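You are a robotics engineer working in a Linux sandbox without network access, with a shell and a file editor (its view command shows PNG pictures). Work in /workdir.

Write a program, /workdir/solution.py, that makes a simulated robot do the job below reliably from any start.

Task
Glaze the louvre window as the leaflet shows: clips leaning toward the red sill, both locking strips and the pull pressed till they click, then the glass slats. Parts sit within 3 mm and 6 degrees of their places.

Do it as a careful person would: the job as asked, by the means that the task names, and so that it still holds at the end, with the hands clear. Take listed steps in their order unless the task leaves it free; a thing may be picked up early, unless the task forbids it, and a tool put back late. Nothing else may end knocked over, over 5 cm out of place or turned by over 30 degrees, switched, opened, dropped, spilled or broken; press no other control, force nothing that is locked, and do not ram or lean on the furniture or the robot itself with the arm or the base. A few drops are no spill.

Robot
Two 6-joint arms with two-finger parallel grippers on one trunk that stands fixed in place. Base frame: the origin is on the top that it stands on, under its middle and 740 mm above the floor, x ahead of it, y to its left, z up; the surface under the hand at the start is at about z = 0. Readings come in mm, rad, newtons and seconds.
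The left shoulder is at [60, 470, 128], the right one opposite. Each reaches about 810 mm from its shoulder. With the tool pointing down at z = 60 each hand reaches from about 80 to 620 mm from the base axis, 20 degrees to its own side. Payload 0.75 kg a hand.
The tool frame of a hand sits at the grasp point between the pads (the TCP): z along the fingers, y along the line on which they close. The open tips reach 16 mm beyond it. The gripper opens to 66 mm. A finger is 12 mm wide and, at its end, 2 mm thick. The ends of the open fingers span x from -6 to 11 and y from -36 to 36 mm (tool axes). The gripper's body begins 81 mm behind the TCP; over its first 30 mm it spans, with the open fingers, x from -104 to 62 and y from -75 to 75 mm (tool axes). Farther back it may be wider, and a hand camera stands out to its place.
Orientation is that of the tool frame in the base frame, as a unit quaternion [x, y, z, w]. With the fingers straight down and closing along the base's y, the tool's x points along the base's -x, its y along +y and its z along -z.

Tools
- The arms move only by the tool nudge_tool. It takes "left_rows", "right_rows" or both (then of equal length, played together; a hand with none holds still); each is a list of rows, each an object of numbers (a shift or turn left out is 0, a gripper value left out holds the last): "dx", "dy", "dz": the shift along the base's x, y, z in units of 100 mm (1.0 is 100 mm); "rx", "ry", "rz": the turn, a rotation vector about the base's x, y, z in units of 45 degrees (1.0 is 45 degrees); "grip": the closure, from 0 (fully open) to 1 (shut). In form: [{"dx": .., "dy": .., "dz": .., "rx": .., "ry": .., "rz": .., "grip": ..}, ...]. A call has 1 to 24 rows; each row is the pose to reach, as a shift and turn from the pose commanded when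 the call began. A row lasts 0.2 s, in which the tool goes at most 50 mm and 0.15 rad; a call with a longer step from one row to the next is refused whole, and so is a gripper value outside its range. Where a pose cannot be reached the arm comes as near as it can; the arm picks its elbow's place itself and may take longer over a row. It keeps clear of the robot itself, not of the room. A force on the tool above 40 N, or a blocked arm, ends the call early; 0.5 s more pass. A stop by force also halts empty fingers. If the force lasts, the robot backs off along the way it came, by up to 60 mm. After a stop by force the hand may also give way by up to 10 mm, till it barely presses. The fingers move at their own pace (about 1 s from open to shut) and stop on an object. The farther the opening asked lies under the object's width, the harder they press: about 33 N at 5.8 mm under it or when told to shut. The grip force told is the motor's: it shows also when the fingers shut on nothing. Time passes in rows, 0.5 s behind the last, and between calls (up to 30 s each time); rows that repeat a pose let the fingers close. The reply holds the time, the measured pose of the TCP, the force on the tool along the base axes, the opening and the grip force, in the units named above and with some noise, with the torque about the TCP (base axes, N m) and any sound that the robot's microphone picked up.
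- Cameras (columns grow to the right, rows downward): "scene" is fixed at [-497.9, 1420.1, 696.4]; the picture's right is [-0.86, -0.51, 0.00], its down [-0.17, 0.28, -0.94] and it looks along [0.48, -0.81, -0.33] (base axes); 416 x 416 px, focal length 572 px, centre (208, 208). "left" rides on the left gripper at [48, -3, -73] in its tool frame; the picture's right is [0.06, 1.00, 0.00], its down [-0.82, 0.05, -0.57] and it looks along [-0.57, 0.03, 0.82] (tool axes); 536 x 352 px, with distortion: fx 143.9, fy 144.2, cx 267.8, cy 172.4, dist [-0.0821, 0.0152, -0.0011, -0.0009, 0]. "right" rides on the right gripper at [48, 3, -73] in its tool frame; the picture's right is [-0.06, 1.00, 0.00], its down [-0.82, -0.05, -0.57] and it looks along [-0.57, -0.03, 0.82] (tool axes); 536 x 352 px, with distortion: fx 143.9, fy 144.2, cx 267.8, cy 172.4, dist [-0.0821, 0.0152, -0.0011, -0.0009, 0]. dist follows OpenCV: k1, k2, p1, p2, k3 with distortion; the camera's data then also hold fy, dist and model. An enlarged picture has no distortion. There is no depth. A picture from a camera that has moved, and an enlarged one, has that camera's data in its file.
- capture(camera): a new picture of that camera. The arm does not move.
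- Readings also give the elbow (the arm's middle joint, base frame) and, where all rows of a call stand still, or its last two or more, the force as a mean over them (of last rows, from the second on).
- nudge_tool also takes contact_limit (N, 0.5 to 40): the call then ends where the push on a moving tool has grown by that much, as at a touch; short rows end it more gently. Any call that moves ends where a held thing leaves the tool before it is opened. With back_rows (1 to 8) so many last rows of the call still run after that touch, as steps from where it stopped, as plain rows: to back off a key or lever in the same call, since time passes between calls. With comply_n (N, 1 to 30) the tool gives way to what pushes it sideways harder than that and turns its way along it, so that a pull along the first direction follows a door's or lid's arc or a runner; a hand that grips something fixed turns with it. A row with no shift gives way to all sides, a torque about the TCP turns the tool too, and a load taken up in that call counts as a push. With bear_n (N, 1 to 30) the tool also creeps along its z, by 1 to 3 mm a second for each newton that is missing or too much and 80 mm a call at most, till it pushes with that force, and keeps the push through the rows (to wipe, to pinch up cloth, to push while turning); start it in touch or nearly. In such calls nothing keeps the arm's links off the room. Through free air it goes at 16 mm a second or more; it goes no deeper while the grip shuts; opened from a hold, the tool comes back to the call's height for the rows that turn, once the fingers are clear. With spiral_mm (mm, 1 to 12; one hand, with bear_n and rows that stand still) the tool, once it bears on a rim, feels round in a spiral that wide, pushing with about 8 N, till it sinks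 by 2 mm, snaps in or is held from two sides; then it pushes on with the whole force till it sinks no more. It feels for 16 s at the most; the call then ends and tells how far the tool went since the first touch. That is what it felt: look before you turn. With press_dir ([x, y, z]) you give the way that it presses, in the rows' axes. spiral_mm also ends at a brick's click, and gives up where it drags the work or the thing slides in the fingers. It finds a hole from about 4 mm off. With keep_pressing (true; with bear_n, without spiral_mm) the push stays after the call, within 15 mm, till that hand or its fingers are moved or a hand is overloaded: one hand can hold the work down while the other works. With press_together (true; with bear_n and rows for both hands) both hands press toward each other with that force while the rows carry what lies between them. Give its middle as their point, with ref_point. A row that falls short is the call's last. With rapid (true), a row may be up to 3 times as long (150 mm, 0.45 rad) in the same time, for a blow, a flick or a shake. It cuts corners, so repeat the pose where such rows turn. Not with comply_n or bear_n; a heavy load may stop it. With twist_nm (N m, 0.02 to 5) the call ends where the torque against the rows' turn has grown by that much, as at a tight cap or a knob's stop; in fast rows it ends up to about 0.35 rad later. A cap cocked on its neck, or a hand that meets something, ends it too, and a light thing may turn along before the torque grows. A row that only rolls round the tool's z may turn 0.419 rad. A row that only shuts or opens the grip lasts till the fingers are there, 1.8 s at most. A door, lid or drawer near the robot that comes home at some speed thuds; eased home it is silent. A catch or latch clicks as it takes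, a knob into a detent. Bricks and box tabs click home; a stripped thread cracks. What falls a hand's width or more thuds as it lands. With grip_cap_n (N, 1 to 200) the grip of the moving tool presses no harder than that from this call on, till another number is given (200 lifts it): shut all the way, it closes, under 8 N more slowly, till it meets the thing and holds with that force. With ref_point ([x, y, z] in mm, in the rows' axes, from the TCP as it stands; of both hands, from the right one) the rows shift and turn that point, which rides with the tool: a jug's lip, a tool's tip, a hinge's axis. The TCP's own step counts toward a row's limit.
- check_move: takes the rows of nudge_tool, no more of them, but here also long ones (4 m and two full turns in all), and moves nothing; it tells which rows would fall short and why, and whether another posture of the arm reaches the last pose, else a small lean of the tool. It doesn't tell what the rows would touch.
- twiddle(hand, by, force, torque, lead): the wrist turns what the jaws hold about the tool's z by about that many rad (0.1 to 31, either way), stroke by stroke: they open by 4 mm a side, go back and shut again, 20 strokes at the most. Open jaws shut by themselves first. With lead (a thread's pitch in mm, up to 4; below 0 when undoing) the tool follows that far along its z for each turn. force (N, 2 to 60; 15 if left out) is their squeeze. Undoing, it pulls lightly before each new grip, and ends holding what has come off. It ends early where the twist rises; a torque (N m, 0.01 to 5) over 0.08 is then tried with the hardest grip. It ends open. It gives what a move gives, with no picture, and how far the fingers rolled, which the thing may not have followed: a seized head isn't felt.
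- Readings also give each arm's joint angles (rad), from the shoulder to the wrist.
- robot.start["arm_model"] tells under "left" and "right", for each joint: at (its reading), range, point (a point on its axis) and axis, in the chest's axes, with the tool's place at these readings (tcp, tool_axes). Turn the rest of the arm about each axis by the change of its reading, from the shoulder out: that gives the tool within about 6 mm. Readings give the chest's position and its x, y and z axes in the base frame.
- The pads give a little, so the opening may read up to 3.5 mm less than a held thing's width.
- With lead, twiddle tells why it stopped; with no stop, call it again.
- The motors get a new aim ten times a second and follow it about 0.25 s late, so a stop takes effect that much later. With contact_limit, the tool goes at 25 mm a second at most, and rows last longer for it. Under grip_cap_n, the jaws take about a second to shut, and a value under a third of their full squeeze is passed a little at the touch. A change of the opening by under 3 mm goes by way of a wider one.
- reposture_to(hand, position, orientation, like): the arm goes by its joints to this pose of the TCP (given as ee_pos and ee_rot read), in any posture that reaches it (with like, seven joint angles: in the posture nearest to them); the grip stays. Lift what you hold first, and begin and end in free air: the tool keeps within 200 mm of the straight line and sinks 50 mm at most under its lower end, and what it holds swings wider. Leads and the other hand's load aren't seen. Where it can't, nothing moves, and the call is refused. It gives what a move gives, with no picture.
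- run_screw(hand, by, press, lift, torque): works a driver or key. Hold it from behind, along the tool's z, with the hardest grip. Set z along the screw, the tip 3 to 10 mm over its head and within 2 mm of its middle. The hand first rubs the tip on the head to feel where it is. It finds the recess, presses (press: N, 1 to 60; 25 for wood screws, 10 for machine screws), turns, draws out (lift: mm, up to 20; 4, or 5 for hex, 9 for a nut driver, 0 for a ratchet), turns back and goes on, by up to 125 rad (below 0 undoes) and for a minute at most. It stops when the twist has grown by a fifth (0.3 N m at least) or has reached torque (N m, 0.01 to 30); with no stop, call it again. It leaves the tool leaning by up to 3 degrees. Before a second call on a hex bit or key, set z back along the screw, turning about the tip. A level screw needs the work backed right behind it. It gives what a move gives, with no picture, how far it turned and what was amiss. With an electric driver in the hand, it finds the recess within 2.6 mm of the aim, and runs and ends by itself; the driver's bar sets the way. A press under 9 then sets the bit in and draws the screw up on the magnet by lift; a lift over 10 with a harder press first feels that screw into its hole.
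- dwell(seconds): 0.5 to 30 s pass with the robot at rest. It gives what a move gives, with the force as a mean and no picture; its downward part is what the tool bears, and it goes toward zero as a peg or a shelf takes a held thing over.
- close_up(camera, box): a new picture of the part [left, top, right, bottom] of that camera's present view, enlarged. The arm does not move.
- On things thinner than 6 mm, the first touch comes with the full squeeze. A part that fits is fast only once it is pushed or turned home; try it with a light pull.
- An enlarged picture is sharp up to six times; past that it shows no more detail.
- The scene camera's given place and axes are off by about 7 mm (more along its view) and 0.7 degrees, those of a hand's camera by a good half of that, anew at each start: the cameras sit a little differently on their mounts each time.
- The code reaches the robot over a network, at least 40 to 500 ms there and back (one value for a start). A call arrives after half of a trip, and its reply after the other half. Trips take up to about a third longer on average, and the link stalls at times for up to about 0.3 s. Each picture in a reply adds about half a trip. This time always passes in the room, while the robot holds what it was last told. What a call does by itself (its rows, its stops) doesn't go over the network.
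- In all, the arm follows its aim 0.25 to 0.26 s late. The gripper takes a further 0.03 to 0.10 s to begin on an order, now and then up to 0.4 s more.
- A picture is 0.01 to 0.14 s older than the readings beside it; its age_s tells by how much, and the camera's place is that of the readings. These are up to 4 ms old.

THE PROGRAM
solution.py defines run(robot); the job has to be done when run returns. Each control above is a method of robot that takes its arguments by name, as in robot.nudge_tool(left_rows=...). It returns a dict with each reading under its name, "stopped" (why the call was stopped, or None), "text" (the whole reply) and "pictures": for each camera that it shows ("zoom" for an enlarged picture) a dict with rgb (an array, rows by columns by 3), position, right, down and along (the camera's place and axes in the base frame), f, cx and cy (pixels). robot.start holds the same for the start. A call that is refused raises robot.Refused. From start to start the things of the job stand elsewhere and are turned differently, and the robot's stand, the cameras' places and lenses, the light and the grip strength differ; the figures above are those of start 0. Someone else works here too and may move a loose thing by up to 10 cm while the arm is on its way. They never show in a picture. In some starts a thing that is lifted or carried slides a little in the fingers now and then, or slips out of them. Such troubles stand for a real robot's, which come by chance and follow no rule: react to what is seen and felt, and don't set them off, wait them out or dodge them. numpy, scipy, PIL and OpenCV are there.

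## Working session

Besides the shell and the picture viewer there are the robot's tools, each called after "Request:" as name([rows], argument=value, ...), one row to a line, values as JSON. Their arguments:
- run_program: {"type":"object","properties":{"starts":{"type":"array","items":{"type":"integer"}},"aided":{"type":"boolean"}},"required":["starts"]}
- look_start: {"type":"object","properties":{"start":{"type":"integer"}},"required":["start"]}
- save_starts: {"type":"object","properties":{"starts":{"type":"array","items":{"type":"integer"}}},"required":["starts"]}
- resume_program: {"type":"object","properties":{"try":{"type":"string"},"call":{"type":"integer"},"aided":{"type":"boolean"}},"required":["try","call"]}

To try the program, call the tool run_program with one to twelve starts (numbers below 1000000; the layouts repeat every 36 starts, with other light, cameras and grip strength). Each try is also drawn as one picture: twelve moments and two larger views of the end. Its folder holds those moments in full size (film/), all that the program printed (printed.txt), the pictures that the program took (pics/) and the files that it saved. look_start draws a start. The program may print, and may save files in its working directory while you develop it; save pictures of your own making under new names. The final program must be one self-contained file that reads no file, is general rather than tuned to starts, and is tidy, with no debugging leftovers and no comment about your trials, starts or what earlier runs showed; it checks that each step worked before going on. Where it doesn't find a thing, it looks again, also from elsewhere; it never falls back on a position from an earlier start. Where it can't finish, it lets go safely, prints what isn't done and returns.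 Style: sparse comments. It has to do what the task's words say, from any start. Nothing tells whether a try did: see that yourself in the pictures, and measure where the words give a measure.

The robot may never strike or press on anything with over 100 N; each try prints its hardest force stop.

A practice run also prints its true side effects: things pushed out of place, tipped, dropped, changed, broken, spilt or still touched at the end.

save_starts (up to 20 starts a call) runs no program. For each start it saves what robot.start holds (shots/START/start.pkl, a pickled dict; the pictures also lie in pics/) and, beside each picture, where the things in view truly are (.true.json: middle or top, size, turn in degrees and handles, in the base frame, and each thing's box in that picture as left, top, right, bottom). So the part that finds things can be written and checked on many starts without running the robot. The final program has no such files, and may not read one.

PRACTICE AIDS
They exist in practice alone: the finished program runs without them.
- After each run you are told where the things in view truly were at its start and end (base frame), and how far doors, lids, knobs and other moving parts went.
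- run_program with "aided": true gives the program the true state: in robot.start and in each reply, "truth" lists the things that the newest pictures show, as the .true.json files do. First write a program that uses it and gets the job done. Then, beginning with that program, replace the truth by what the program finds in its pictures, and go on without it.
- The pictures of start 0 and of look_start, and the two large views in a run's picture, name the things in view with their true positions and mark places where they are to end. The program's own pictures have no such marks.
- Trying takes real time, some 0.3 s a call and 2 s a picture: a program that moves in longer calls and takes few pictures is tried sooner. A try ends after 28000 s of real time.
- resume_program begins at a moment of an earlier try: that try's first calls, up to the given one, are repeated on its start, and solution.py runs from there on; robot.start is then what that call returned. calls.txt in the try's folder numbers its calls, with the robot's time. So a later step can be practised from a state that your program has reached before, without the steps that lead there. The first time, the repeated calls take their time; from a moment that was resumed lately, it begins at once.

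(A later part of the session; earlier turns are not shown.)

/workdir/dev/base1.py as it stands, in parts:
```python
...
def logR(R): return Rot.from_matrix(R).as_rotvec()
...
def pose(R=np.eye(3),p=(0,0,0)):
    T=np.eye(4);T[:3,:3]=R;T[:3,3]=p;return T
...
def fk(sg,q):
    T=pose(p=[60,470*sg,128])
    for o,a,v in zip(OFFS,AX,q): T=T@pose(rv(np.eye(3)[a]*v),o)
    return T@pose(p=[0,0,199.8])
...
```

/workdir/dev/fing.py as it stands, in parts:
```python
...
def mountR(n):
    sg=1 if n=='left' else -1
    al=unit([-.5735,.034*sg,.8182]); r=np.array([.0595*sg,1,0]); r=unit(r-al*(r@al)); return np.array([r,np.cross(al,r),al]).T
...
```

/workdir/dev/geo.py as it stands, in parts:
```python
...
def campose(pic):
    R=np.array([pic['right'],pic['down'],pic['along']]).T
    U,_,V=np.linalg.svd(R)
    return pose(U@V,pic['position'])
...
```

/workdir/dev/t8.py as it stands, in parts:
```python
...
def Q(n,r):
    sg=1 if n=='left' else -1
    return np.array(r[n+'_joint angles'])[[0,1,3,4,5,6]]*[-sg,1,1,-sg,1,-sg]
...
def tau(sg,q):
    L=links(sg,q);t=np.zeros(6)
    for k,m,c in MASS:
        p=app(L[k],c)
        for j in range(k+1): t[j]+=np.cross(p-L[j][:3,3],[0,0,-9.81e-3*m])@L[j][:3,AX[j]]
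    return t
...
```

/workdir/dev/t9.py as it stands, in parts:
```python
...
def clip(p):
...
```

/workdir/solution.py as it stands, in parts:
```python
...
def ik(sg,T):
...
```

View /workdir/v/a.png

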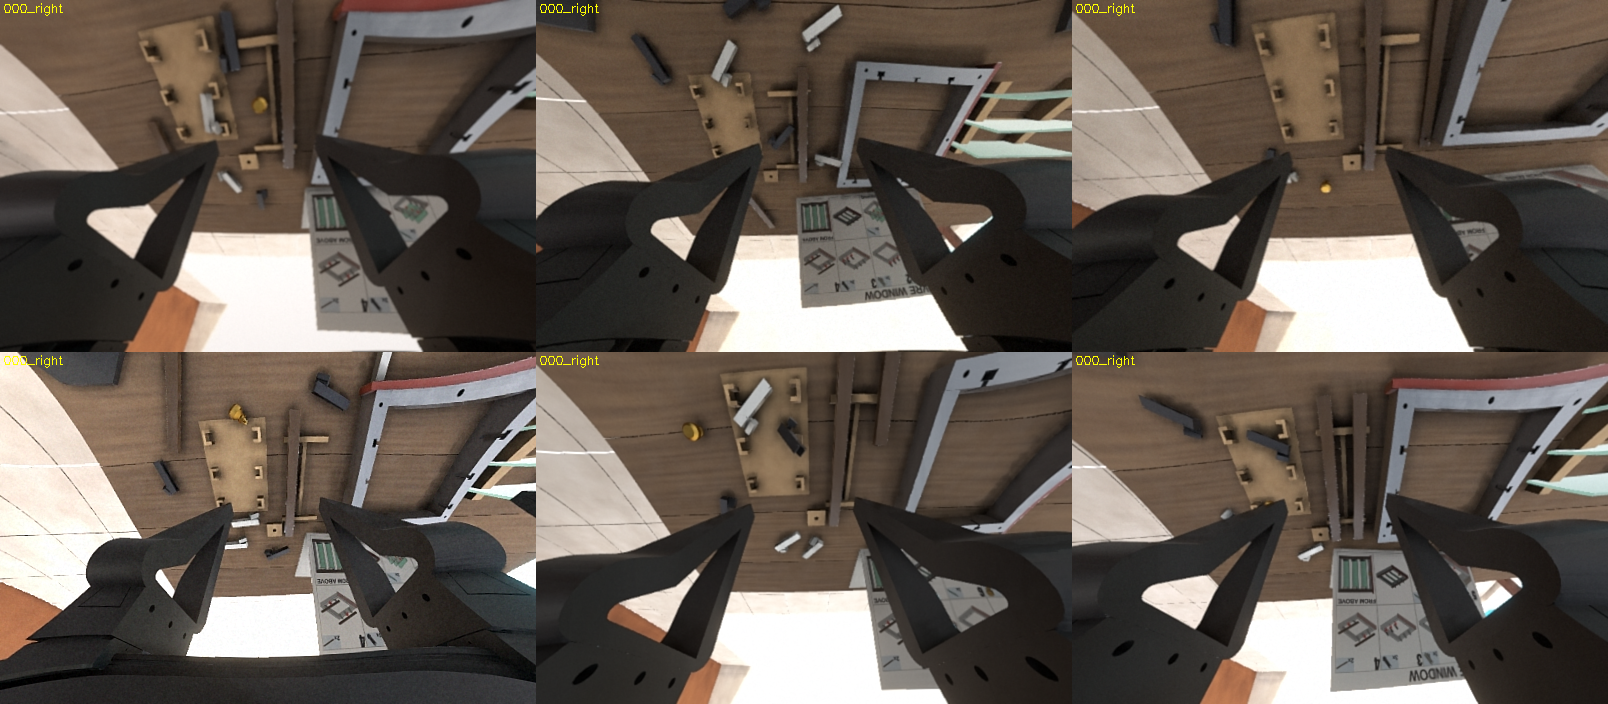

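```bash
cd /workdir/dev; export OMP_NUM_THREADS=1; sed -n '/^def run/,$p' ../runs/008_start0/solution.py; cat > t11.py <<'E'
from t8 import *
np.set_printoptions(precision=1)
for s in (0,9,18):
    log,steps,fr,st=pickle.load(open(f'../runs/008_start{s}/log.pkl','rb'))
    for n in ('left','right'):
        sg=1 if n=='left' else -1
        L=[l for l in log if l[0]==n]
        q=np.array([Q(n,l[3]) for l in L]); c=np.array([ik(sg,l[2]) for l in L]); t=np.array([tau(sg,x) for x in q])
        e=(q-c)[1:]*1e3; dq=np.diff(c,axis=0); d=np.sign(dq); t=t[1:]
        o=[]
        for j in range(6):
            k=abs(dq[:,j])>.04
            A=np.c_[-d[k,j],t[k,j]] if j in (1,2,3,4) else np.c_[-d[k,j],np.ones(k.sum())]
            x=np.linalg.lstsq(A,e[k,j],rcond=None)[0]; o.append('db%.1f k%.1f r%.1f'%(*x,np.std(A@x-e[k,j])))
        print(s,n,' | '.join(o))
print(t.mean(0),t.std(0))
print(type(steps),len(steps)); 
for x in steps[:3]: print([type(y) for y in x])
E
python3 t11.py
```

```text
def run(robot):
    st={'r':robot.start}
    L,Rr=Hand(robot,'left',st),Hand(robot,'right',st)
    log=[];steps=[]
    fr=[t for t in robot.start['truth'] if 'frame' in t['name']][0]
    C=np.array(fr['centre']);rng=np.random.default_rng(1)
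    r=Rr.sync(pose(DOWN,[300,-400,200])); print(r['text'][-200:], Rr.T[:3,3])
    r=L.sync(pose(DOWN,[300,400,200])); print(L.T[:3,3])
    print(robot.check_move(left_rows=[{'dx':.5},{'dx':5.}]))
    for h in (L,Rr):
        Ts=[]
        while len(Ts)<16:
            lean=rv(np.r_[rng.normal(size=2)*.4,0])
            R=lean@Rz(rng.uniform(-170,170))@DOWN
            p=np.r_[C[:2]+rng.uniform(-220,220,2),rng.uniform(110,220)]
            T=pose(R,p); q=ik(h.sg,T)
            if q is None or R[2,2]>-.75 or p[0]>470 or p[0]<200 or q[4]<.5 or abs(q[3])>1.3 or abs(q[5])>2.7 or (p[1]>170 and p[2]<160): continue
            cam=p+R@[48,0,-73]; ax=R@unit([-.15,0,.9])
            if unit(C-cam)@ax<.85 or cam[2]<170 or cam[0]>500: continue
            Ts.append((q[5],T))
        for _,T in sorted(Ts,key=lambda t:t[0]):
            h.jgo(T); r0=slim(st['r']); st['r']=robot.dwell(seconds=.5)
            r=robot.capture(camera=h.name)
            log.append((h.name,T,r0,slim(st['r']),r['pictures'][h.name]))
        T0=pose(Ry(-10)@DOWN,[380,100*h.sg,150])
        h.jgo(T0)
        if h is L:
          for ax in range(3):
            for d in (0,2,4,6,8,10,12,10,8,6,4,2,0,-2,-4):
                T=T0.copy();T[ax,3]+=d; h.play([T]); steps.append((h.name,T,slim(st['r'])))
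        h.jgo(pose(DOWN,[300,400*h.sg,200]))
    pickle.dump((log,steps,fr,slim(robot.start)),open('log.pkl','wb'))Traceback (most recent call last):
  File "/workdir/dev/t11.py", line 8, in <module>
    q=np.array([Q(n,l[3]) for l in L]); c=np.array([ik(sg,l[2]) for l in L]); t=np.array([tau(sg,x) for x in q])
                                                    ~~^^^^^^^^^
  File "/workdir/dev/base1.py", line 22, in ik
    w=T[:3,3]-199.8*T[:3,2]-[60,470*sg,128]
      ~^^^^^^
KeyError: (slice(None, 3, None), 3)
```

```bash
cd /workdir/dev; export OMP_NUM_THREADS=1; sed -i 's/ik(sg,l\[2\])/ik(sg,l[1])/' t11.py; cat >> t11.py <<'E'
q=np.array([Q('left',x[2]) for x in steps]);c=np.array([ik(1,x[1]) for x in steps])
for i in range(0,45): print((c[i]-c[0])*1e3,(q[i]-c[i])*1e3)
E
python3 t11.py
```

```text
0 left db3.1 k1.7 r1.7 | db11.2 k2.9 r7.5 | db6.3 k1.2 r13.6 | db1.0 k22.7 r2.6 | db1.3 k8.9 r7.2 | db1.0 k-1.0 r4.8
0 right db1.2 k-0.2 r2.9 | db9.6 k2.7 r6.5 | db5.0 k1.9 r9.7 | db0.9 k18.1 r2.9 | db-0.6 k18.9 r4.5 | db3.8 k-3.8 r2.8
9 left db3.7 k-0.3 r1.7 | db11.9 k2.5 r5.2 | db9.1 k2.4 r8.3 | db2.5 k9.1 r2.1 | db1.8 k18.0 r4.3 | db2.7 k-2.7 r2.7
9 right db4.4 k0.6 r1.9 | db13.4 k2.2 r2.3 | db10.3 k3.7 r3.5 | db2.5 k12.9 r2.1 | db3.6 k-3.1 r3.4 | db4.0 k-4.0 r3.1
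18 left db2.7 k-1.3 r3.6 | db10.4 k2.3 r4.8 | db7.2 k3.2 r5.3 | db0.7 k14.8 r3.4 | db2.6 k6.5 r2.8 | db3.2 k-3.2 r3.7
18 right db4.0 k-0.1 r2.6 | db12.7 k2.3 r2.9 | db9.4 k3.6 r6.4 | db3.4 k4.4 r2.3 | db4.5 k-6.3 r5.3 | db2.6 k-2.6 r4.3
[ 0.   7.8  4.1 -0.   0.2  0. ] [0.  0.9 0.2 0.3 0.2 0. ]
<class 'list'> 45
[<class 'str'>, <class 'numpy.ndarray'>, <class 'dict'>]
[<class 'str'>, <class 'numpy.ndarray'>, <class 'dict'>]
[<class 'str'>, <class 'numpy.ndarray'>, <class 'dict'>]
[0. 0. 0. 0. 0. 0.] [-4.1  7.  18.2 -3.5  1.2  4.3]
[ 3.4  4.5 -7.  -0.4  2.   3.8] [-5.5  7.6 16.2 -3.1  1.2  0.5]
[  6.7   9.  -14.1  -0.9   4.1   7.5] [-3.8  7.1 18.3 -2.7  1.1 -3.2]
[ 10.1  13.5 -21.2  -1.3   6.3  11.3] [-5.2  5.5 16.4 -2.2  4.  -7. ]
[ 13.4  18.1 -28.5  -1.8   8.4  15. ] [-3.5  8.  14.7 -1.8  3.8 -6.7]
[ 16.7  22.7 -35.8  -2.2  10.6  18.7] [-1.8  7.4 12.  -1.4  6.6 -5.4]
[ 20.   27.3 -43.1  -2.6  12.9  22.4] [-5.1  5.7 15.3 -0.9  6.3 -7.1]
[ 16.7  22.7 -35.8  -2.2  10.6  18.7] [ 0.2 12.4  5.  -1.4  8.6 -2.4]
[ 13.4  18.1 -28.5  -1.8   8.4  15. ] [ 3.5 19.  -2.3 -1.8  6.8  1.3]
[ 10.1  13.5 -21.2  -1.3   6.3  11.3] [ 6.8 23.5 -0.6 -2.2  8.   5. ]
[  6.7   9.  -14.1  -0.9   4.1   7.5] [ 5.2 28.1 -2.7 -2.7  8.1  3.8]
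[ 3.4  4.5 -7.  -0.4  2.   3.8] [ 4.5 30.6 -2.8 -3.1  8.2  4.5]
[0. 0. 0. 0. 0. 0.] [ 4.9 33.   0.2 -3.5  7.2  4.3]
[-3.4 -4.4  6.9  0.4 -2.  -3.8] [ 4.3 32.5 -0.7 -4.   7.2  5.1]
[-6.8 -8.8 13.8  0.9 -4.  -7.6] [ 5.7 32.8 -1.6 -4.4  7.2  6.9]
[0. 0. 0. 0. 0. 0.] [-2.1 24.  14.2 -3.5  3.2 -2.7]
[ 2.6 -5.7  9.  -0.2 -3.6  2.2] [-4.7 28.8  5.2 -3.4  6.8 -4.9]
[  5.3 -11.4  17.9  -0.3  -7.1   4.4] [-4.3 34.5 -1.7 -3.2  7.4 -5.1]
[  7.9 -17.1  26.7  -0.5 -10.6   6.6] [-3.  34.1 -1.5 -3.   8.8 -5.3]
[ 10.6 -22.7  35.4  -0.7 -14.1   8.9] [-4.7 32.8 -2.2 -2.8  8.3 -5.6]
[ 13.3 -28.3  44.1  -0.9 -17.5  11.1] [-5.4 31.3  2.1 -2.7  6.7 -6.8]
[ 16.  -33.9  52.6  -1.1 -20.8  13.4] [-4.1 31.9  3.6 -2.5  5.1 -7.1]
[ 13.3 -28.3  44.1  -0.9 -17.5  11.1] [-1.4 24.3 12.1 -2.7  1.7 -4.8]
[ 10.6 -22.7  35.4  -0.7 -14.1   8.9] [ 1.3 18.8 20.8 -2.8  0.3 -2.6]
[  7.9 -17.1  26.7  -0.5 -10.6   6.6] [ 4.  13.1 19.5 -3.   1.8 -0.3]
[  5.3 -11.4  17.9  -0.3  -7.1   4.4] [ 4.7  7.5 17.3 -3.2  3.4  1.9]
[ 2.6 -5.7  9.  -0.2 -3.6  2.2] [ 5.3  5.8 19.2 -3.4 -0.2  4.1]
[0. 0. 0. 0. 0. 0.] [ 4.9  9.  16.2 -3.5  1.2  4.3]
[-2.6  5.8 -9.1  0.2  3.6 -2.1] [ 1.5 10.3 15.3 -3.7  1.6  3.4]
[ -5.2  11.6 -18.2   0.3   7.3  -4.3] [ 4.1  9.4 13.4 -3.9  2.9  3.6]
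[0. 0. 0. 0. 0. 0.] [-2.1 21.  -2.8 -3.5  7.2 -0.7]
[ 0.  -0.9 -5.4 -0.2  6.2  0.9] [-2.1 21.9  5.6 -3.3  2.1 -1.6]
[  0.   -1.7 -10.8  -0.4  12.3   1.8] [-2.1 22.7 11.  -3.2  1.9 -2.5]
[  0.   -2.4 -16.3  -0.6  18.6   2.7] [-1.1 23.5 13.5 -3.   2.7 -3.4]
[  0.   -3.2 -21.9  -0.8  24.8   3.6] [-1.1 24.2 14.1 -2.8  3.5 -4.3]
[  0.   -3.8 -27.5  -0.9  31.    4.5] [-1.1 24.9 13.7 -2.6  4.2 -5.2]
[  0.   -4.5 -33.2  -1.1  37.3   5.4] [-1.1 25.5 16.4 -2.4  0.9 -6.1]
[  0.   -3.8 -27.5  -0.9  31.    4.5] [-1.1 22.9 10.7 -2.6  5.2 -5.2]
[  0.   -3.2 -21.9  -0.8  24.8   3.6] [-1.1 22.2  5.1 -2.8  4.5 -2.3]
[  0.   -2.4 -16.3  -0.6  18.6   2.7] [-1.1 21.5  1.5 -3.   5.7 -1.4]
[  0.   -1.7 -10.8  -0.4  12.3   1.8] [-1.1 20.7  3.  -3.2  8.9 -0.5]
[ 0.  -0.9 -5.4 -0.2  6.2  0.9] [-1.1 19.9 -1.4 -3.3  6.1  0.4]
[0. 0. 0. 0. 0. 0.] [-1.1 19.   2.2 -3.5  5.2  1.3]
[ 0.   0.9  5.3  0.2 -6.1 -0.9] [-1.1 18.1  0.9 -3.7  4.4  2.2]
[  0.    1.8  10.6   0.4 -12.3  -1.8] [-1.1 17.2  0.6 -4.   5.5  3.1]
```

```bash
cd /workdir/dev; export OMP_NUM_THREADS=1; cat > t12.py <<'E'
from t8 import *
np.set_printoptions(precision=2)
for s in (0,9,18):
    log,steps,fr,st=pickle.load(open(f'../runs/008_start{s}/log.pkl','rb'))
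    for n in ('left','right'):
        sg=1 if n=='left' else -1
        L=[l for l in log if l[0]==n]
        EE=lambda r:pose(Rot.from_quat(r[n+'_ee_rot']).as_matrix(),r[n+'_ee_pos'])
        M=np.array([inv(EE(l[3]))@campose(l[4]) for l in L]); M0=np.array([inv(EE(l[2]))@campose(l[4]) for l in L])
        F=np.array([inv(fk(sg,Q(n,l[3])))@EE(l[3]) for l in L])
        print(s,n,M[:,:3,3].mean(0),M[:,:3,3].std(0),M0[:,:3,3].std(0),np.array([logR(m[:3,:3]@mountR(n).T) for m in M]).mean(0)*1e3,np.array([logR(m[:3,:3]@M[0,:3,:3].T) for m in M]).std(0)*1e3,'creep',np.array([EE(l[3])[:3,3]-EE(l[2])[:3,3] for l in L]).std(0), 'fk',np.array([fk(sg,Q(n,l[3]))[:3,3]-EE(l[3])[:3,3] for l in L]).mean(0))
print(M[:,:3,3]); print({k:v for k,v in L[0][4].items() if k!='rgb'}); print(L[0][3])
E
python3 t12.py
```

```text
0 left [ 47.59  -2.76 -71.96] [0.62 0.49 0.22] [0.77 0.89 0.4 ] [-0.19 -0.79 -0.56] [0.81 0.96 0.94] creep [0.62 0.63 0.4 ] fk [ 0.08  0.02 -0.08]
0 right [ 47.63   2.87 -73.12] [0.68 0.85 0.26] [0.9 1.  0.9] [ 0.27 -0.25  0.28] [1.29 1.17 0.84] creep [0.58 0.85 0.97] fk [ 0.07 -0.04 -0.09]
9 left [ 47.6   -2.48 -72.37] [0.65 0.53 0.23] [0.8  0.73 0.37] [-0.59 -0.57 -0.78] [0.83 1.12 0.68] creep [0.6  0.68 0.31] fk [0.02 0.   0.06]
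9 right [ 47.67   2.88 -73.23] [0.54 0.59 0.25] [0.83 0.76 0.41] [ 0.46 -0.44 -0.41] [0.9  1.47 0.45] creep [0.53 0.57 0.46] fk [ 0.08  0.01 -0.03]
18 left [ 47.8   -3.12 -72.26] [0.61 0.44 0.2 ] [0.84 0.43 0.37] [ 0.15 -0.61 -0.71] [1.1  1.4  0.78] creep [0.57 0.4  0.38] fk [-0.12  0.02 -0.01]
18 right [ 48.21   2.91 -72.93] [0.57 0.59 0.29] [0.57 0.73 0.38] [ 0.35 -0.15  1.08] [1.36 1.13 0.71] creep [0.48 0.47 0.35] fk [-0.19  0.13 -0.  ]
[[ 48.19   1.77 -73.25]
 [ 47.94   2.33 -73.35]
 [ 47.26   2.41 -72.88]
 [ 47.41   3.37 -72.95]
 [ 47.6    3.38 -72.57]
 [ 47.34   3.37 -72.91]
 [ 48.26   3.76 -72.49]
 [ 47.91   3.87 -73.06]
 [ 48.57   3.29 -72.69]
 [ 48.65   3.2  -72.83]
 [ 48.57   2.79 -72.47]
 [ 49.11   2.79 -72.91]
 [ 48.93   2.73 -73.16]
 [ 48.82   3.17 -73.31]
 [ 48.59   2.31 -73.35]
 [ 48.29   2.07 -72.72]]
{'position': array([285.2,  87.5, 189.1]), 'right': array([ 0.72, -0.69,  0.09]), 'down': array([-0.69, -0.71,  0.15]), 'along': array([-0.04, -0.17, -0.98]), 'f': 143.9, 'cx': 267.8, 'cy': 172.4, 'fy': 144.2, 'dist': array([-0.08,  0.02, -0.  , -0.  ,  0.  ]), 'model': 'radial', 'age_s': 0.019}
{'stopped': None, 'text': 'time_s: 121.4\nleft_ee_pos: [301.4, 398.8, 196.1]\nleft_ee_rot: [-0.001, 1.0, 0.006, -0.006]\nleft_force: [4.5, -3.0, 1.7]\nleft_mean force: [4.68, -2.39, 1.24]\nleft_torque: [0.05, -0.06, 0.08]\nleft_gripper_width: 65.9\nleft_gripper_force: 0.1\nleft_joint angles: [0.291, -0.337, 0.0, 2.025, -0.007, 1.47, 0.293]\nleft_elbow: [18.9, 482.0, 431.2]\nright_ee_pos: [284.1, 73.7, 102.5]\nright_ee_rot: [0.878, 0.42, 0.227, -0.044]\nright_force: [-4.4, -12.5, -1.3]\nright_mean force: [-3.72, -12.73, -0.32]\nright_torque: [-0.01, 0.14, -0.15]\nright_gripper_width: 65.9\nright_gripper_force: 0.1\nright_joint angles: [1.271, 0.604, 0.0, 1.169, -0.319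, 1.005, -2.642]\nright_elbow: [125.1, -260.0, 341.0]\nchest position: [-0.1, -0.1, 128.1]\nchest axes: [[1.0, 0.0, 0.0], [0.0, 1.0, 0.0], [0.0, 0.0, 1.0]]', 'time_s': 121.4, 'left_ee_pos': [301.4, 398.8, 196.1], 'left_ee_rot': [-0.001, 1.0, 0.006, -0.006], 'left_force': [4.5, -3.0, 1.7], 'left_mean force': [4.68, -2.39, 1.24], 'left_torque': [0.05, -0.06, 0.08], 'left_gripper_width': 65.9, 'left_gripper_force': 0.1, 'left_joint angles': [0.291, -0.337, 0.0, 2.025, -0.007, 1.47, 0.293], 'left_elbow': [18.9, 482.0, 431.2], 'right_ee_pos': [284.1, 73.7, 102.5], 'right_ee_rot': [0.878, 0.42, 0.227, -0.044], 'right_force': [-4.4, -12.5, -1.3], 'right_mean force': [-3.72, -12.73, -0.32], 'right_torque': [-0.01, 0.14, -0.15], 'right_gripper_width': 65.9, 'right_gripper_force': 0.1, 'right_joint angles': [1.271, 0.604, 0.0, 1.169, -0.319, 1.005, -2.642], 'right_elbow': [125.1, -260.0, 341.0], 'chest position': [-0.1, -0.1, 128.1], 'chest axes': [[1.0, 0.0, 0.0], [0.0, 1.0, 0.0], [0.0, 0.0, 1.0]]}
```

```bash
cd /workdir/dev; export OMP_NUM_THREADS=1; cat > t12.py <<'E'
from t8 import *
np.set_printoptions(precision=2)
for s in (0,9,18):
    log,steps,fr,st=pickle.load(open(f'../runs/008_start{s}/log.pkl','rb'))
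    for n in ('left','right'):
        sg=1 if n=='left' else -1
        L=[l for l in log if l[0]==n]
        A=[];b=[]
        for l in L:
            C=campose(l[4]); R=C[:3,:3]@mountR(n).T
            A.append(np.c_[R,np.eye(3)]); b.append(C[:3,3]-l[3][n+'_ee_pos'])
        A=np.vstack(A);b=np.concatenate(b); x=np.linalg.lstsq(A,b,rcond=None)[0]; r=(A@x-b).reshape(-1,3)
        print(s,n,x,r.std(0))
print(r); print(np.array([np.array(l[3][n+'_ee_pos'])-l[2][n+'_ee_pos'] for l in L]))
E
python3 t12.py
```

```text
0 left [ 47.69  -2.81 -73.22   0.89  -0.08  -1.14] [0.19 0.12 0.15]
0 right [ 47.74   2.85 -73.25   1.12   0.2    0.14] [0.14 0.12 0.12]
9 left [ 47.67  -2.75 -72.85   0.83  -0.35  -0.58] [0.1  0.15 0.13]
9 right [ 47.73   2.82 -73.09   0.83  -0.35   0.19] [0.14 0.13 0.15]
18 left [ 47.65  -2.9  -73.14  -0.67   0.47  -0.88] [0.19 0.11 0.15]
18 right [ 48.02   2.78 -72.84  -0.84   0.41   0.17] [0.13 0.16 0.13]
[[ 0.2  -0.27 -0.16]
 [-0.07  0.23 -0.05]
 [-0.03 -0.13  0.01]
 [-0.02  0.2  -0.07]
 [-0.09  0.15  0.13]
 [ 0.05 -0.1   0.12]
 [ 0.3   0.22  0.02]
 [-0.15 -0.34 -0.2 ]
 [-0.13  0.17  0.11]
 [-0.19 -0.   -0.19]
 [-0.06  0.01  0.13]
 [ 0.07 -0.07 -0.01]
 [ 0.08 -0.04  0.09]
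 [ 0.01 -0.02  0.03]
 [-0.07 -0.02 -0.2 ]
 [ 0.09  0.03  0.22]]
[[ 0.2  0.4  0.2]
 [ 0.2 -0.4  0.7]
 [-0.3  0.   0.1]
 [ 0.1  0.3  0. ]
 [-0.1  0.   0.4]
 [ 0.5 -1.1 -0.7]
 [-0.5  0.1  0.2]
 [ 0.8  0.3  0.5]
 [-0.5 -0.5 -0.3]
 [ 0.3  0.7  0.3]
 [-0.8 -0.8 -0.1]
 [ 0.5 -0.4 -0.3]
 [ 1.   0.3 -0.2]
 [ 0.4 -0.2  0. ]
 [-0.3 -0.3 -0.2]
 [ 0.   0.4  0.4]]
```

```bash
mkdir -p /workdir/src; cd /workdir/src; cat > a_geo.py <<'E'
"""Glazes the louvre window: six clips, two locking strips, the pull, three slats."""
from itertools import combinations, product

import cv2
import numpy as np
from scipy.spatial import ConvexHull
from scipy.spatial.transform import Rotation

cv2.setNumThreads(1)
RNG = np.random.default_rng(0)
norm = np.linalg.norm


class Trouble(Exception):
    """A step did not work; it may be tried again."""


# ---------------------------------------------------------------- geometry (mm, rad)

def unit(v):
    v = np.asarray(v, float)
    return v / np.maximum(norm(v, axis=-1, keepdims=True), 1e-12)


def pose(R=np.eye(3), p=(0, 0, 0)):
    R, p = np.asarray(R, float), np.asarray(p, float)
    T = np.zeros(np.broadcast_shapes(R.shape[:-2], p.shape[:-1]) + (4, 4))
    T[..., :3, :3], T[..., :3, 3], T[..., 3, 3] = R, p, 1
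    return T


def shift(x=0, y=0, z=0):
    return pose(p=np.stack(np.broadcast_arrays(x, y, z), -1))


def spin(axis, angle):
    T = np.tile(np.eye(4), np.shape(angle) + (1, 1))
    i, j = (axis + 1) % 3, (axis + 2) % 3
    T[..., i, i] = T[..., j, j] = np.cos(angle)
    T[..., j, i] = np.sin(angle)
    T[..., i, j] = -T[..., j, i]
    return T


def rx(degrees):
    return spin(0, np.radians(degrees))


def ry(degrees):
    return spin(1, np.radians(degrees))


def rz(degrees):
    return spin(2, np.radians(degrees))


def inv(T):
    R = np.swapaxes(T[..., :3, :3], -1, -2)
    return pose(R, -(R @ T[..., :3, 3:])[..., 0])


def apply(T, points):
    points = np.asarray(points, float)
    offset = T[..., :3, 3] if points.ndim == 1 else T[..., None, :3, 3]
    return points @ np.swapaxes(T[..., :3, :3], -1, -2) + offset


def twist(x):
    x = np.array(x, float)
    R = Rotation.from_rotvec(x[..., 3:].reshape(-1, 3)).as_matrix()
    return pose(R.reshape(x.shape[:-1] + (3, 3)), x[..., :3])


def untwist(T):
    w = Rotation.from_matrix(T[..., :3, :3].reshape(-1, 3, 3)).as_rotvec()
    return np.concatenate([T[..., :3, 3], w.reshape(T.shape[:-2] + (3,))], -1)


def angle(A, B):
    trace = (A[..., :3, :3] * B[..., :3, :3]).sum((-1, -2))
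    return np.degrees(np.arccos(np.clip((trace - 1) / 2, -1, 1)))


def axes_along(z):
    z = unit(z)
    x = unit(np.cross(np.where(abs(z[..., :1]) < .9, [1, 0, 0], [0, 1, 0]), z))
    return pose(np.stack([x, np.cross(z, x), z], -1))


def spread(mm, degrees):
    """Standard deviations of a pose: three shifts, three turns."""
    return np.r_[np.ones(3) * mm, np.ones(3) * np.radians(degrees)]


DOWN = ry(180)

# ---------------------------------------------------------------- arm kinematics

LINKS = np.array([(0, 0, 0), (0, 0, 0), (59.55, 0, 300), (0, 0, 200), (0, 0, 100), (0, 0, 0)])
AXES = (2, 1, 1, 2, 1, 2)
WRIST_TO_TCP = 199.8
LOWEST = np.array([-2.6, -1.3, .42, -2.95, .2, -2.97])
HIGHEST = np.array([2.6, 1.16, 2.95, 2.95, 2.12, 2.97])
MASSES = ((1, .79, (20, 0, 210)), (2, .32, (0, 0, 105)), (3, .41, (0, 0, 55)),
          (4, .12, (0, 0, 45)), (5, .75, (-12, 0, 110)))


def shoulder(side):
    return np.array([60., 470 * side, 128])


def chain(side, q):
    """Frames of the six joints and of the tool."""
    T, frames = pose(p=shoulder(side)), []
    for k in range(6):
        joint = spin(AXES[k], q[..., k])
        joint[..., :3, 3] = LINKS[k]
        T = T @ joint
        frames.append(T)
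    return np.stack(frames + [T @ shift(z=WRIST_TO_TCP)], -3)


def forward(side, q):
    return chain(side, q)[..., 6, :, :]


def inverse(side, T):
    w = T[..., :3, 3] - WRIST_TO_TCP * T[..., :3, 2] - shoulder(side)
    upper, lower, kink = np.hypot(59.55, 300), 300, np.arctan2(59.55, 300)
    bend = np.arccos(np.clip(((w * w).sum(-1) - upper ** 2 - lower ** 2) / (2 * upper * lower), -1, 1))
    q1 = np.arctan2(w[..., 1], w[..., 0])
    q2 = (np.arctan2(np.hypot(w[..., 0], w[..., 1]), w[..., 2]) - kink
          - np.arctan2(lower * np.sin(bend), upper + lower * np.cos(bend)))
    q3 = bend + kink
    M = np.swapaxes(spin(2, q1) @ spin(1, q2 + q3), -1, -2)[..., :3, :3] @ T[..., :3, :3]
    return np.stack([q1, q2, q3, np.arctan2(M[..., 1, 2], M[..., 0, 2]),
                     np.arccos(np.clip(M[..., 2, 2], -1, 1)), np.arctan2(M[..., 2, 1], -M[..., 2, 0])], -1)


def slack(q):
    """Least distance of a posture from the joint limits."""
    return np.minimum(q - LOWEST, HIGHEST - q).min(-1)


def jacobian(side, q):
    F = chain(side, q)
    axes = np.array([F[k, :3, AXES[k]] for k in range(6)])
    return np.c_[np.cross(axes, F[6, :3, 3] - F[:6, :3, 3]), axes].T


def gravity(side, q, load=0.):
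    """Torque (N m) of the arm's weight and its load about each joint."""
    F, torque = chain(side, q), np.zeros(q.shape)
    for link, mass, centre in MASSES + ((6, load, (0, 0, 35)),):
        at = apply(F[..., link, :, :], centre)
        for k in range(1, min(link, 5) + 1):
            arm, axis = at - F[..., k, :3, 3], F[..., k, :3, AXES[k]]
            torque[..., k] += 9.81e-3 * mass * (arm[..., 0] * axis[..., 1] - arm[..., 1] * axis[..., 0])
    return torque
E
cat > x_ctl.py <<'E'

import pickle
def run(robot):
    st={'r':robot.start}; name='left'; side=1; log=[]
    def T_():
        r=st['r']; return pose(Rotation.from_quat(r[name+'_ee_rot']).as_matrix(),r[name+'_ee_pos'])
    def q_():
        q=np.array(st['r'][name+'_joint angles'])[[0,1,3,4,5,6]]*[-side,1,1,-side,1,-side]
        J=jacobian(side,q); F=forward(side,q); T=T_(); e=np.r_[T[:3,3]-F[:3,3],untwist(T@inv(F))[3:]]
        w=1/np.r_[[.1]*3,[1e-3]*3]**2
        return q+np.linalg.solve(J.T*w@J+np.eye(6)/5e-4**2,J.T@(w*e))
    def sync(q):
        T=forward(side,q); st['r']=robot.reposture_to(hand=name,position=T[:3,3].tolist(),orientation=Rotation.from_matrix(T[:3,:3]).as_quat().tolist()); st['c']=T
    def play(qs,tag):
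        Ts=forward(side,np.array(qs)); c=st['c']
        rows=[dict(zip('dx dy dz rx ry rz'.split(),np.r_[(T[:3,3]-c[:3,3])/100,untwist(T@inv(c))[3:]/(np.pi/4)].tolist())) for T in Ts]
        st['r']=robot.nudge_tool(**{name+'_rows':rows}); st['c']=Ts[-1]
        log.append((tag,np.array(qs),q_(),st['r']['time_s'],st['r'][name+'_force'],st['r'][name+'_torque'],st['r']['stopped']))
    DB=np.array([5,13,10,4,4,5])*1e-3
    q0=inverse(side,shift(380,100,150)@ry(-10)@DOWN)
    robot.reposture_to(hand='right',position=[300,-400,200],orientation=[0,1,0,0])
    sync(q0); rng=np.random.default_rng(0)
    for i in range(3): play([q0],'rest')
    for amp in (1.3,2):
      for hold in (1,2):
        for i in range(6):
            q=q0+rng.normal(size=6)*.01
            n=10 if hold==2 else 16
            play([q+DB*amp*(-1)**k*(1-k/n*.7) for k in range(n) for _ in range(hold)]+[q],'dither%g_%d'%(amp,hold))
    for size in (.008,.02):
      for n in (1,5):
        for i in range(8):
            q=q0+rng.normal(size=6)*.004
            play([q-size-2*DB]*2,'back')
            play([q-size*(1-k/n) for k in range(1,n+1)]+[q],'app%g_%d'%(size,n))
    q=q0.copy(); play([q-.05]*2,'back'); play([q]*2,'ramp')
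    for i in range(25):
        q=q+.001; play([q],'ramp')
    for i in range(4): play([q]*5,'ramp')
    pickle.dump(log,open('log.pkl','wb'))
E
cat a_geo.py x_ctl.py > ../solution.py
```

```text
(no output)
```

Request:
run_program(starts=[0,9])

```text
start 0: the program crashed; ended at 185 s after 94 calls; force stops 0; side effects: none; picture: runs/010_start0/film.png
truly, at the start (base frame, mm): louvre window frame middle [398.0, 3.0, 20.0], turned -96.0 degrees; slat clip middle [101.0, -136.0, 11.0], turned 156.0 degrees; slat clip middle [365.0, -355.0, 16.0], turned -100.0 degrees; slat clip middle [540.0, -361.0, 11.0], turned 109.0 degrees; slat clip middle [153.0, -221.0, 11.0], turned -42.0 degrees; slat clip middle [263.0, -300.0, 13.0], turned -90.0 degrees; slat clip middle [610.0, -281.0, 11.0], turned 90.0 degrees; glass slat middle [255.0, 315.0, 51.0], turned -90.0 degrees; glass slat middle [315.0, 315.0, 51.0], turned -90.0 degrees; glass slat middle [375.0, 315.0, 51.0], turned -90.0 degrees; locking strip middle [355.0, -208.0, 16.0], turned -90.0 degrees; locking strip middle [503.0, -496.0, 10.0], turned -92.0 degrees; brass pull middle [355.0, -257.0, 18.0], turned 30.0 degrees; leaflet middle [671.0, 47.0, 133.0], turned -90.0 degrees
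truly, at the end (base frame, mm): louvre window frame middle [398.0, 3.0, 20.0], turned -96.0 degrees; slat clip middle [101.0, -136.0, 11.0], turned 156.0 degrees; slat clip middle [365.0, -355.0, 16.0], turned -100.0 degrees; slat clip middle [540.0, -361.0, 11.0], turned 109.0 degrees; slat clip middle [153.0, -221.0, 11.0], turned -42.0 degrees; slat clip middle [263.0, -300.0, 13.0], turned -90.0 degrees; slat clip middle [610.0, -281.0, 11.0], turned 90.0 degrees; glass slat middle [255.0, 315.0, 51.0], turned -90.0 degrees; glass slat middle [315.0, 315.0, 51.0], turned -90.0 degrees; glass slat middle [375.0, 315.0, 51.0], turned -90.0 degrees; locking strip middle [355.0, -208.0, 16.0], turned -90.0 degrees; locking strip middle [503.0, -496.0, 10.0], turned -92.0 degrees; brass pull middle [355.0, -257.0, 18.0], turned 30.0 degrees; leaflet middle [671.0, 47.0, 133.0], turned -90.0 degrees
Traceback (most recent call last):
  File "solution.py", line 195, in run
    q=q0.copy(); play([q-.05]*2,'back'); play([q]*2,'ramp')
                 ~~~~^^^^^^^^^^^^^^^^^^
  File "solution.py", line 176, in play
    st['r']=robot.nudge_tool(**{name+'_rows':rows}); st['c']=Ts[-1]
            ~~~~~~~~~~~~~~~~^^^^^^^^^^^^^^^^^^^^^^^
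Refused: row 1 steps farther than a row can; nothing moved

start 9: the program crashed; ended at 196 s after 94 calls; force stops 0; side effects: none; picture: runs/010_start9/film.png
truly, at the start (base frame, mm): louvre window frame middle [262.0, 99.0, 20.0], turned -178.0 degrees; slat clip middle [584.0, -230.0, 11.0], turned 102.0 degrees; slat clip middle [534.0, -284.0, 11.0], turned -94.0 degrees; slat clip middle [107.0, -177.0, 11.0], turned -88.0 degrees; slat clip middle [288.0, -205.0, 25.0], turned -178.0 degrees; slat clip middle [276.0, -387.0, 13.0], turned 17.0 degrees; slat clip middle [66.0, -224.0, 13.0], turned -137.0 degrees; glass slat middle [255.0, 415.0, 51.0], turned -90.0 degrees; glass slat middle [315.0, 415.0, 51.0], turned -90.0 degrees; glass slat middle [375.0, 415.0, 51.0], turned -90.0 degrees; locking strip middle [355.0, -108.0, 16.0], turned -90.0 degrees; locking strip middle [355.0, -162.0, 16.0], turned -90.0 degrees; brass pull middle [398.0, -380.0, 18.0], turned -55.0 degrees; leaflet middle [579.0, 179.0, 133.0], turned -97.0 degrees
truly, at the end (base frame, mm): louvre window frame middle [262.0, 99.0, 20.0], turned -178.0 degrees; slat clip middle [584.0, -230.0, 11.0], turned 102.0 degrees; slat clip middle [534.0, -284.0, 11.0], turned -94.0 degrees; slat clip middle [107.0, -177.0, 11.0], turned -88.0 degrees; slat clip middle [288.0, -205.0, 25.0], turned -178.0 degrees; slat clip middle [276.0, -387.0, 13.0], turned 17.0 degrees; slat clip middle [66.0, -224.0, 13.0], turned -137.0 degrees; glass slat middle [255.0, 415.0, 51.0], turned -90.0 degrees; glass slat middle [315.0, 415.0, 51.0], turned -90.0 degrees; glass slat middle [375.0, 415.0, 51.0], turned -90.0 degrees; locking strip middle [355.0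, -108.0, 16.0], turned -90.0 degrees; locking strip middle [355.0, -162.0, 16.0], turned -90.0 degrees; brass pull middle [398.0, -380.0, 18.0], turned -55.0 degrees; leaflet middle [579.0, 179.0, 133.0], turned -97.0 degrees
Traceback (most recent call last):
  File "solution.py", line 195, in run
    q=q0.copy(); play([q-.05]*2,'back'); play([q]*2,'ramp')
                 ~~~~^^^^^^^^^^^^^^^^^^
  File "solution.py", line 176, in play
    st['r']=robot.nudge_tool(**{name+'_rows':rows}); st['c']=Ts[-1]
            ~~~~~~~~~~~~~~~~^^^^^^^^^^^^^^^^^^^^^^^
Refused: row 1 steps farther than a row can; nothing moved
```

```bash
cd /workdir/src; sed -i "s/play(\[q-.05\]\*2,'back'); play(\[q\]\*2,'ramp')/play([q-.02,q-.035,q-.035],'back'); play([q-.02,q,q],'ramp')/" x_ctl.py; cat a_geo.py x_ctl.py > ../solution.py
```

```text
(no output)
```

Request:
run_program(starts=[9])

```text
start 9: the program ran to its end; ended at 227 s after 124 calls; force stops 0; side effects: none; picture: runs/011_start9/film.png
truly, at the start (base frame, mm): louvre window frame middle [262.0, 99.0, 20.0], turned -178.0 degrees; slat clip middle [584.0, -230.0, 11.0], turned 102.0 degrees; slat clip middle [534.0, -284.0, 11.0], turned -94.0 degrees; slat clip middle [107.0, -177.0, 11.0], turned -88.0 degrees; slat clip middle [288.0, -205.0, 25.0], turned -178.0 degrees; slat clip middle [276.0, -387.0, 13.0], turned 17.0 degrees; slat clip middle [66.0, -224.0, 13.0], turned -137.0 degrees; glass slat middle [255.0, 415.0, 51.0], turned -90.0 degrees; glass slat middle [315.0, 415.0, 51.0], turned -90.0 degrees; glass slat middle [375.0, 415.0, 51.0], turned -90.0 degrees; locking strip middle [355.0, -108.0, 16.0], turned -90.0 degrees; locking strip middle [355.0, -162.0,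 16.0], turned -90.0 degrees; brass pull middle [398.0, -380.0, 18.0], turned -55.0 degrees; leaflet middle [579.0, 179.0, 133.0], turned -97.0 degrees
truly, at the end (base frame, mm): louvre window frame middle [262.0, 99.0, 20.0], turned -178.0 degrees; slat clip middle [584.0, -230.0, 11.0], turned 102.0 degrees; slat clip middle [534.0, -284.0, 11.0], turned -94.0 degrees; slat clip middle [107.0, -177.0, 11.0], turned -88.0 degrees; slat clip middle [288.0, -205.0, 25.0], turned -178.0 degrees; slat clip middle [276.0, -387.0, 13.0], turned 17.0 degrees; slat clip middle [66.0, -224.0, 13.0], turned -137.0 degrees; glass slat middle [255.0, 415.0, 51.0], turned -90.0 degrees; glass slat middle [315.0, 415.0, 51.0], turned -90.0 degrees; glass slat middle [375.0, 415.0, 51.0], turned -90.0 degrees; locking strip middle [355.0, -108.0, 16.0], turned -90.0 degrees; locking strip middle [355.0, -162.0, 16.0], turned -90.0 degrees; brass pull middle [398.0, -380.0, 18.0], turned -55.0 degrees; leaflet middle [579.0, 179.0, 133.0], turned -97.0 degrees
```

```bash
cd /workdir; python3 - <<'E'
import pickle,numpy as np,glob
np.set_printoptions(precision=1,suppress=True,linewidth=170)
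log=pickle.load(open(sorted(glob.glob('runs/*_start9/log.pkl'))[-1],'rb'))
tags=list(dict.fromkeys(l[0] for l in log))
for t in tags:
    e=np.array([l[2]-l[1][-1] for l in log if l[0]==t])*1e3
    print(t,e.mean(0),e.std(0))
R=[l for l in log if l[0]=='ramp']
for l in R: print((l[1][-1]-R[0][1][-1])[0].round(4),(l[2]-R[0][2])*1e3,round(l[3],1),l[4])
E
```

```text
rest [-3.9 32.5  4.  -3.3 -1.8 -0.5] [0.1 0.4 0.3 0.  0.  0. ]
dither1.3_1 [-1.6 21.1 11.4 -2.1 -0.6  1.3] [1.3 4.3 1.9 1.5 1.9 1.6]
dither1.3_2 [-1.2 18.4 11.9 -1.9 -1.3  0.2] [0.8 2.8 4.2 0.8 2.  1.7]
dither2_1 [ 0.1 20.4  7.2 -2.2 -0.2  0.5] [1.6 0.6 2.6 1.6 3.1 1.4]
dither2_2 [-0.7 18.6 11.8 -2.3 -1.6 -0.3] [1.2 2.7 4.7 1.2 4.3 1.3]
back [ 3.7 30.4 20.5  0.4  1.9  5.5] [3.1 4.4 7.  2.4 3.6 3.6]
app0.008_1 [-5.   4.5  5.2 -2.2  0.5 -3.8] [1.8 3.1 4.3 1.7 2.9 1.4]
app0.008_5 [-5.6  5.8  7.3 -2.9 -3.9 -2.8] [1.2 3.5 3.4 2.4 3.  2.2]
app0.02_1 [-5.6  1.5 12.7 -2.5 -5.6 -5.9] [1.8 3.4 4.3 1.6 3.5 3. ]
app0.02_5 [-4.5  5.   4.8 -4.3 -1.8 -1. ] [1.2 1.2 1.3 1.8 1.5 2.3]
ramp [-4.7  4.7 11.1 -2.7 -3.4 -1.2] [1.3 1.5 1.7 1.5 2.8 1.4]
0.0 [0. 0. 0. 0. 0. 0.] 198.5 [1.2, -2.6, 3.5]
0.001 [ 0.4  2.2  1.7  0.3 -1.9  0. ] 199.3 [0.7, -1.0, 4.1]
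0.002 [ 0.2  2.8  5.8  0.1 -4.7  1.9] 200.2 [1.6, -4.0, 3.8]
0.003 [2.4 4.2 6.4 3.7 1.5 3.8] 201.1 [-1.1, 0.0, 2.0]
0.004 [ 3.7  4.5 10.6  3.8 -2.3  4. ] 202.0 [1.5, -3.2, 4.0]
0.005 [ 5.3  7.3 11.3  5.8  5.7  5.5] 202.8 [-5.0, 5.3, 0.0]
0.006 [ 9.4  7.8 11.1  2.1  5.2  8.8] 203.7 [-3.3, 3.2, 1.6]
0.007 [ 9.5  7.8 11.3  2.2  5.2  8.9] 204.6 [0.9, -1.7, 1.7]
0.008 [11.5 10.6 13.8  5.9  9.3 10.7] 205.7 [-4.1, 6.1, -0.4]
0.009 [11.7 12.  13.5  6.  10.5 10.8] 206.6 [-1.7, 0.9, 1.8]
0.01 [12.6 12.3 13.3  6.2  6.9 12. ] 207.4 [1.3, -3.2, 3.3]
0.011 [12.6 13.  13.7  9.2 13.9 12. ] 208.3 [-3.6, 2.9, 0.6]
0.012 [14.1 12.8 14.5  9.4 10.8 12.3] 209.2 [-0.7, -1.3, 3.4]
0.013 [14.  13.3 19.2  9.1  7.2 12.1] 210.1 [1.7, -4.4, 2.5]
0.014 [14.9 15.6 20.7 13.3 16.1 13.8] 210.9 [-6.0, 5.4, 0.1]
0.015 [16.1 16.3 21.5 13.7 14.4 15.6] 211.8 [-3.5, 2.7, 1.0]
0.016 [19.  19.3 20.6 14.3 16.4 19. ] 212.7 [-5.3, 5.5, 0.1]
0.017 [19.2 19.5 20.3 14.1 15.8 19. ] 213.6 [-3.0, 2.0, 1.0]
0.018 [21.1 19.6 20.6 14.  14.2 21. ] 214.5 [1.6, -2.9, 3.3]
0.019 [21.4 20.2 21.4 17.9 19.4 21.3] 215.3 [-2.2, 2.7, 2.0]
0.02 [21.3 20.7 21.4 18.4 19.6 21.3] 216.2 [-0.7, -1.6, 3.2]
0.021 [23.4 20.3 24.9 18.2 14.5 23.2] 217.1 [0.3, -2.5, 3.1]
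0.022 [23.6 21.5 25.4 21.9 17.3 23.1] 217.9 [-1.2, 0.1, 3.5]
0.023 [23.6 22.9 27.8 21.5 16.  23. ] 218.8 [1.1, -2.4, 3.6]
0.024 [25.1 28.  28.7 21.1 25.1 27.8] 219.7 [-5.4, 4.5, -0.6]
0.025 [25.4 28.4 28.1 21.2 26.2 27.9] 220.6 [-3.4, 2.8, 1.0]
0.025 [25.9 28.7 28.3 21.1 26.2 28. ] 222.2 [-3.0, 1.7, 0.8]
0.025 [26.2 28.7 29.  21.1 24.9 28. ] 223.9 [-3.3, 2.5, 1.6]
0.025 [26.5 29.8 28.5 21.5 24.8 28.4] 225.6 [-3.5, 3.1, 2.0]
0.025 [26.8 30.1 28.6 21.7 24.9 28.1] 227.3 [-1.9, 2.9, 1.5]
```

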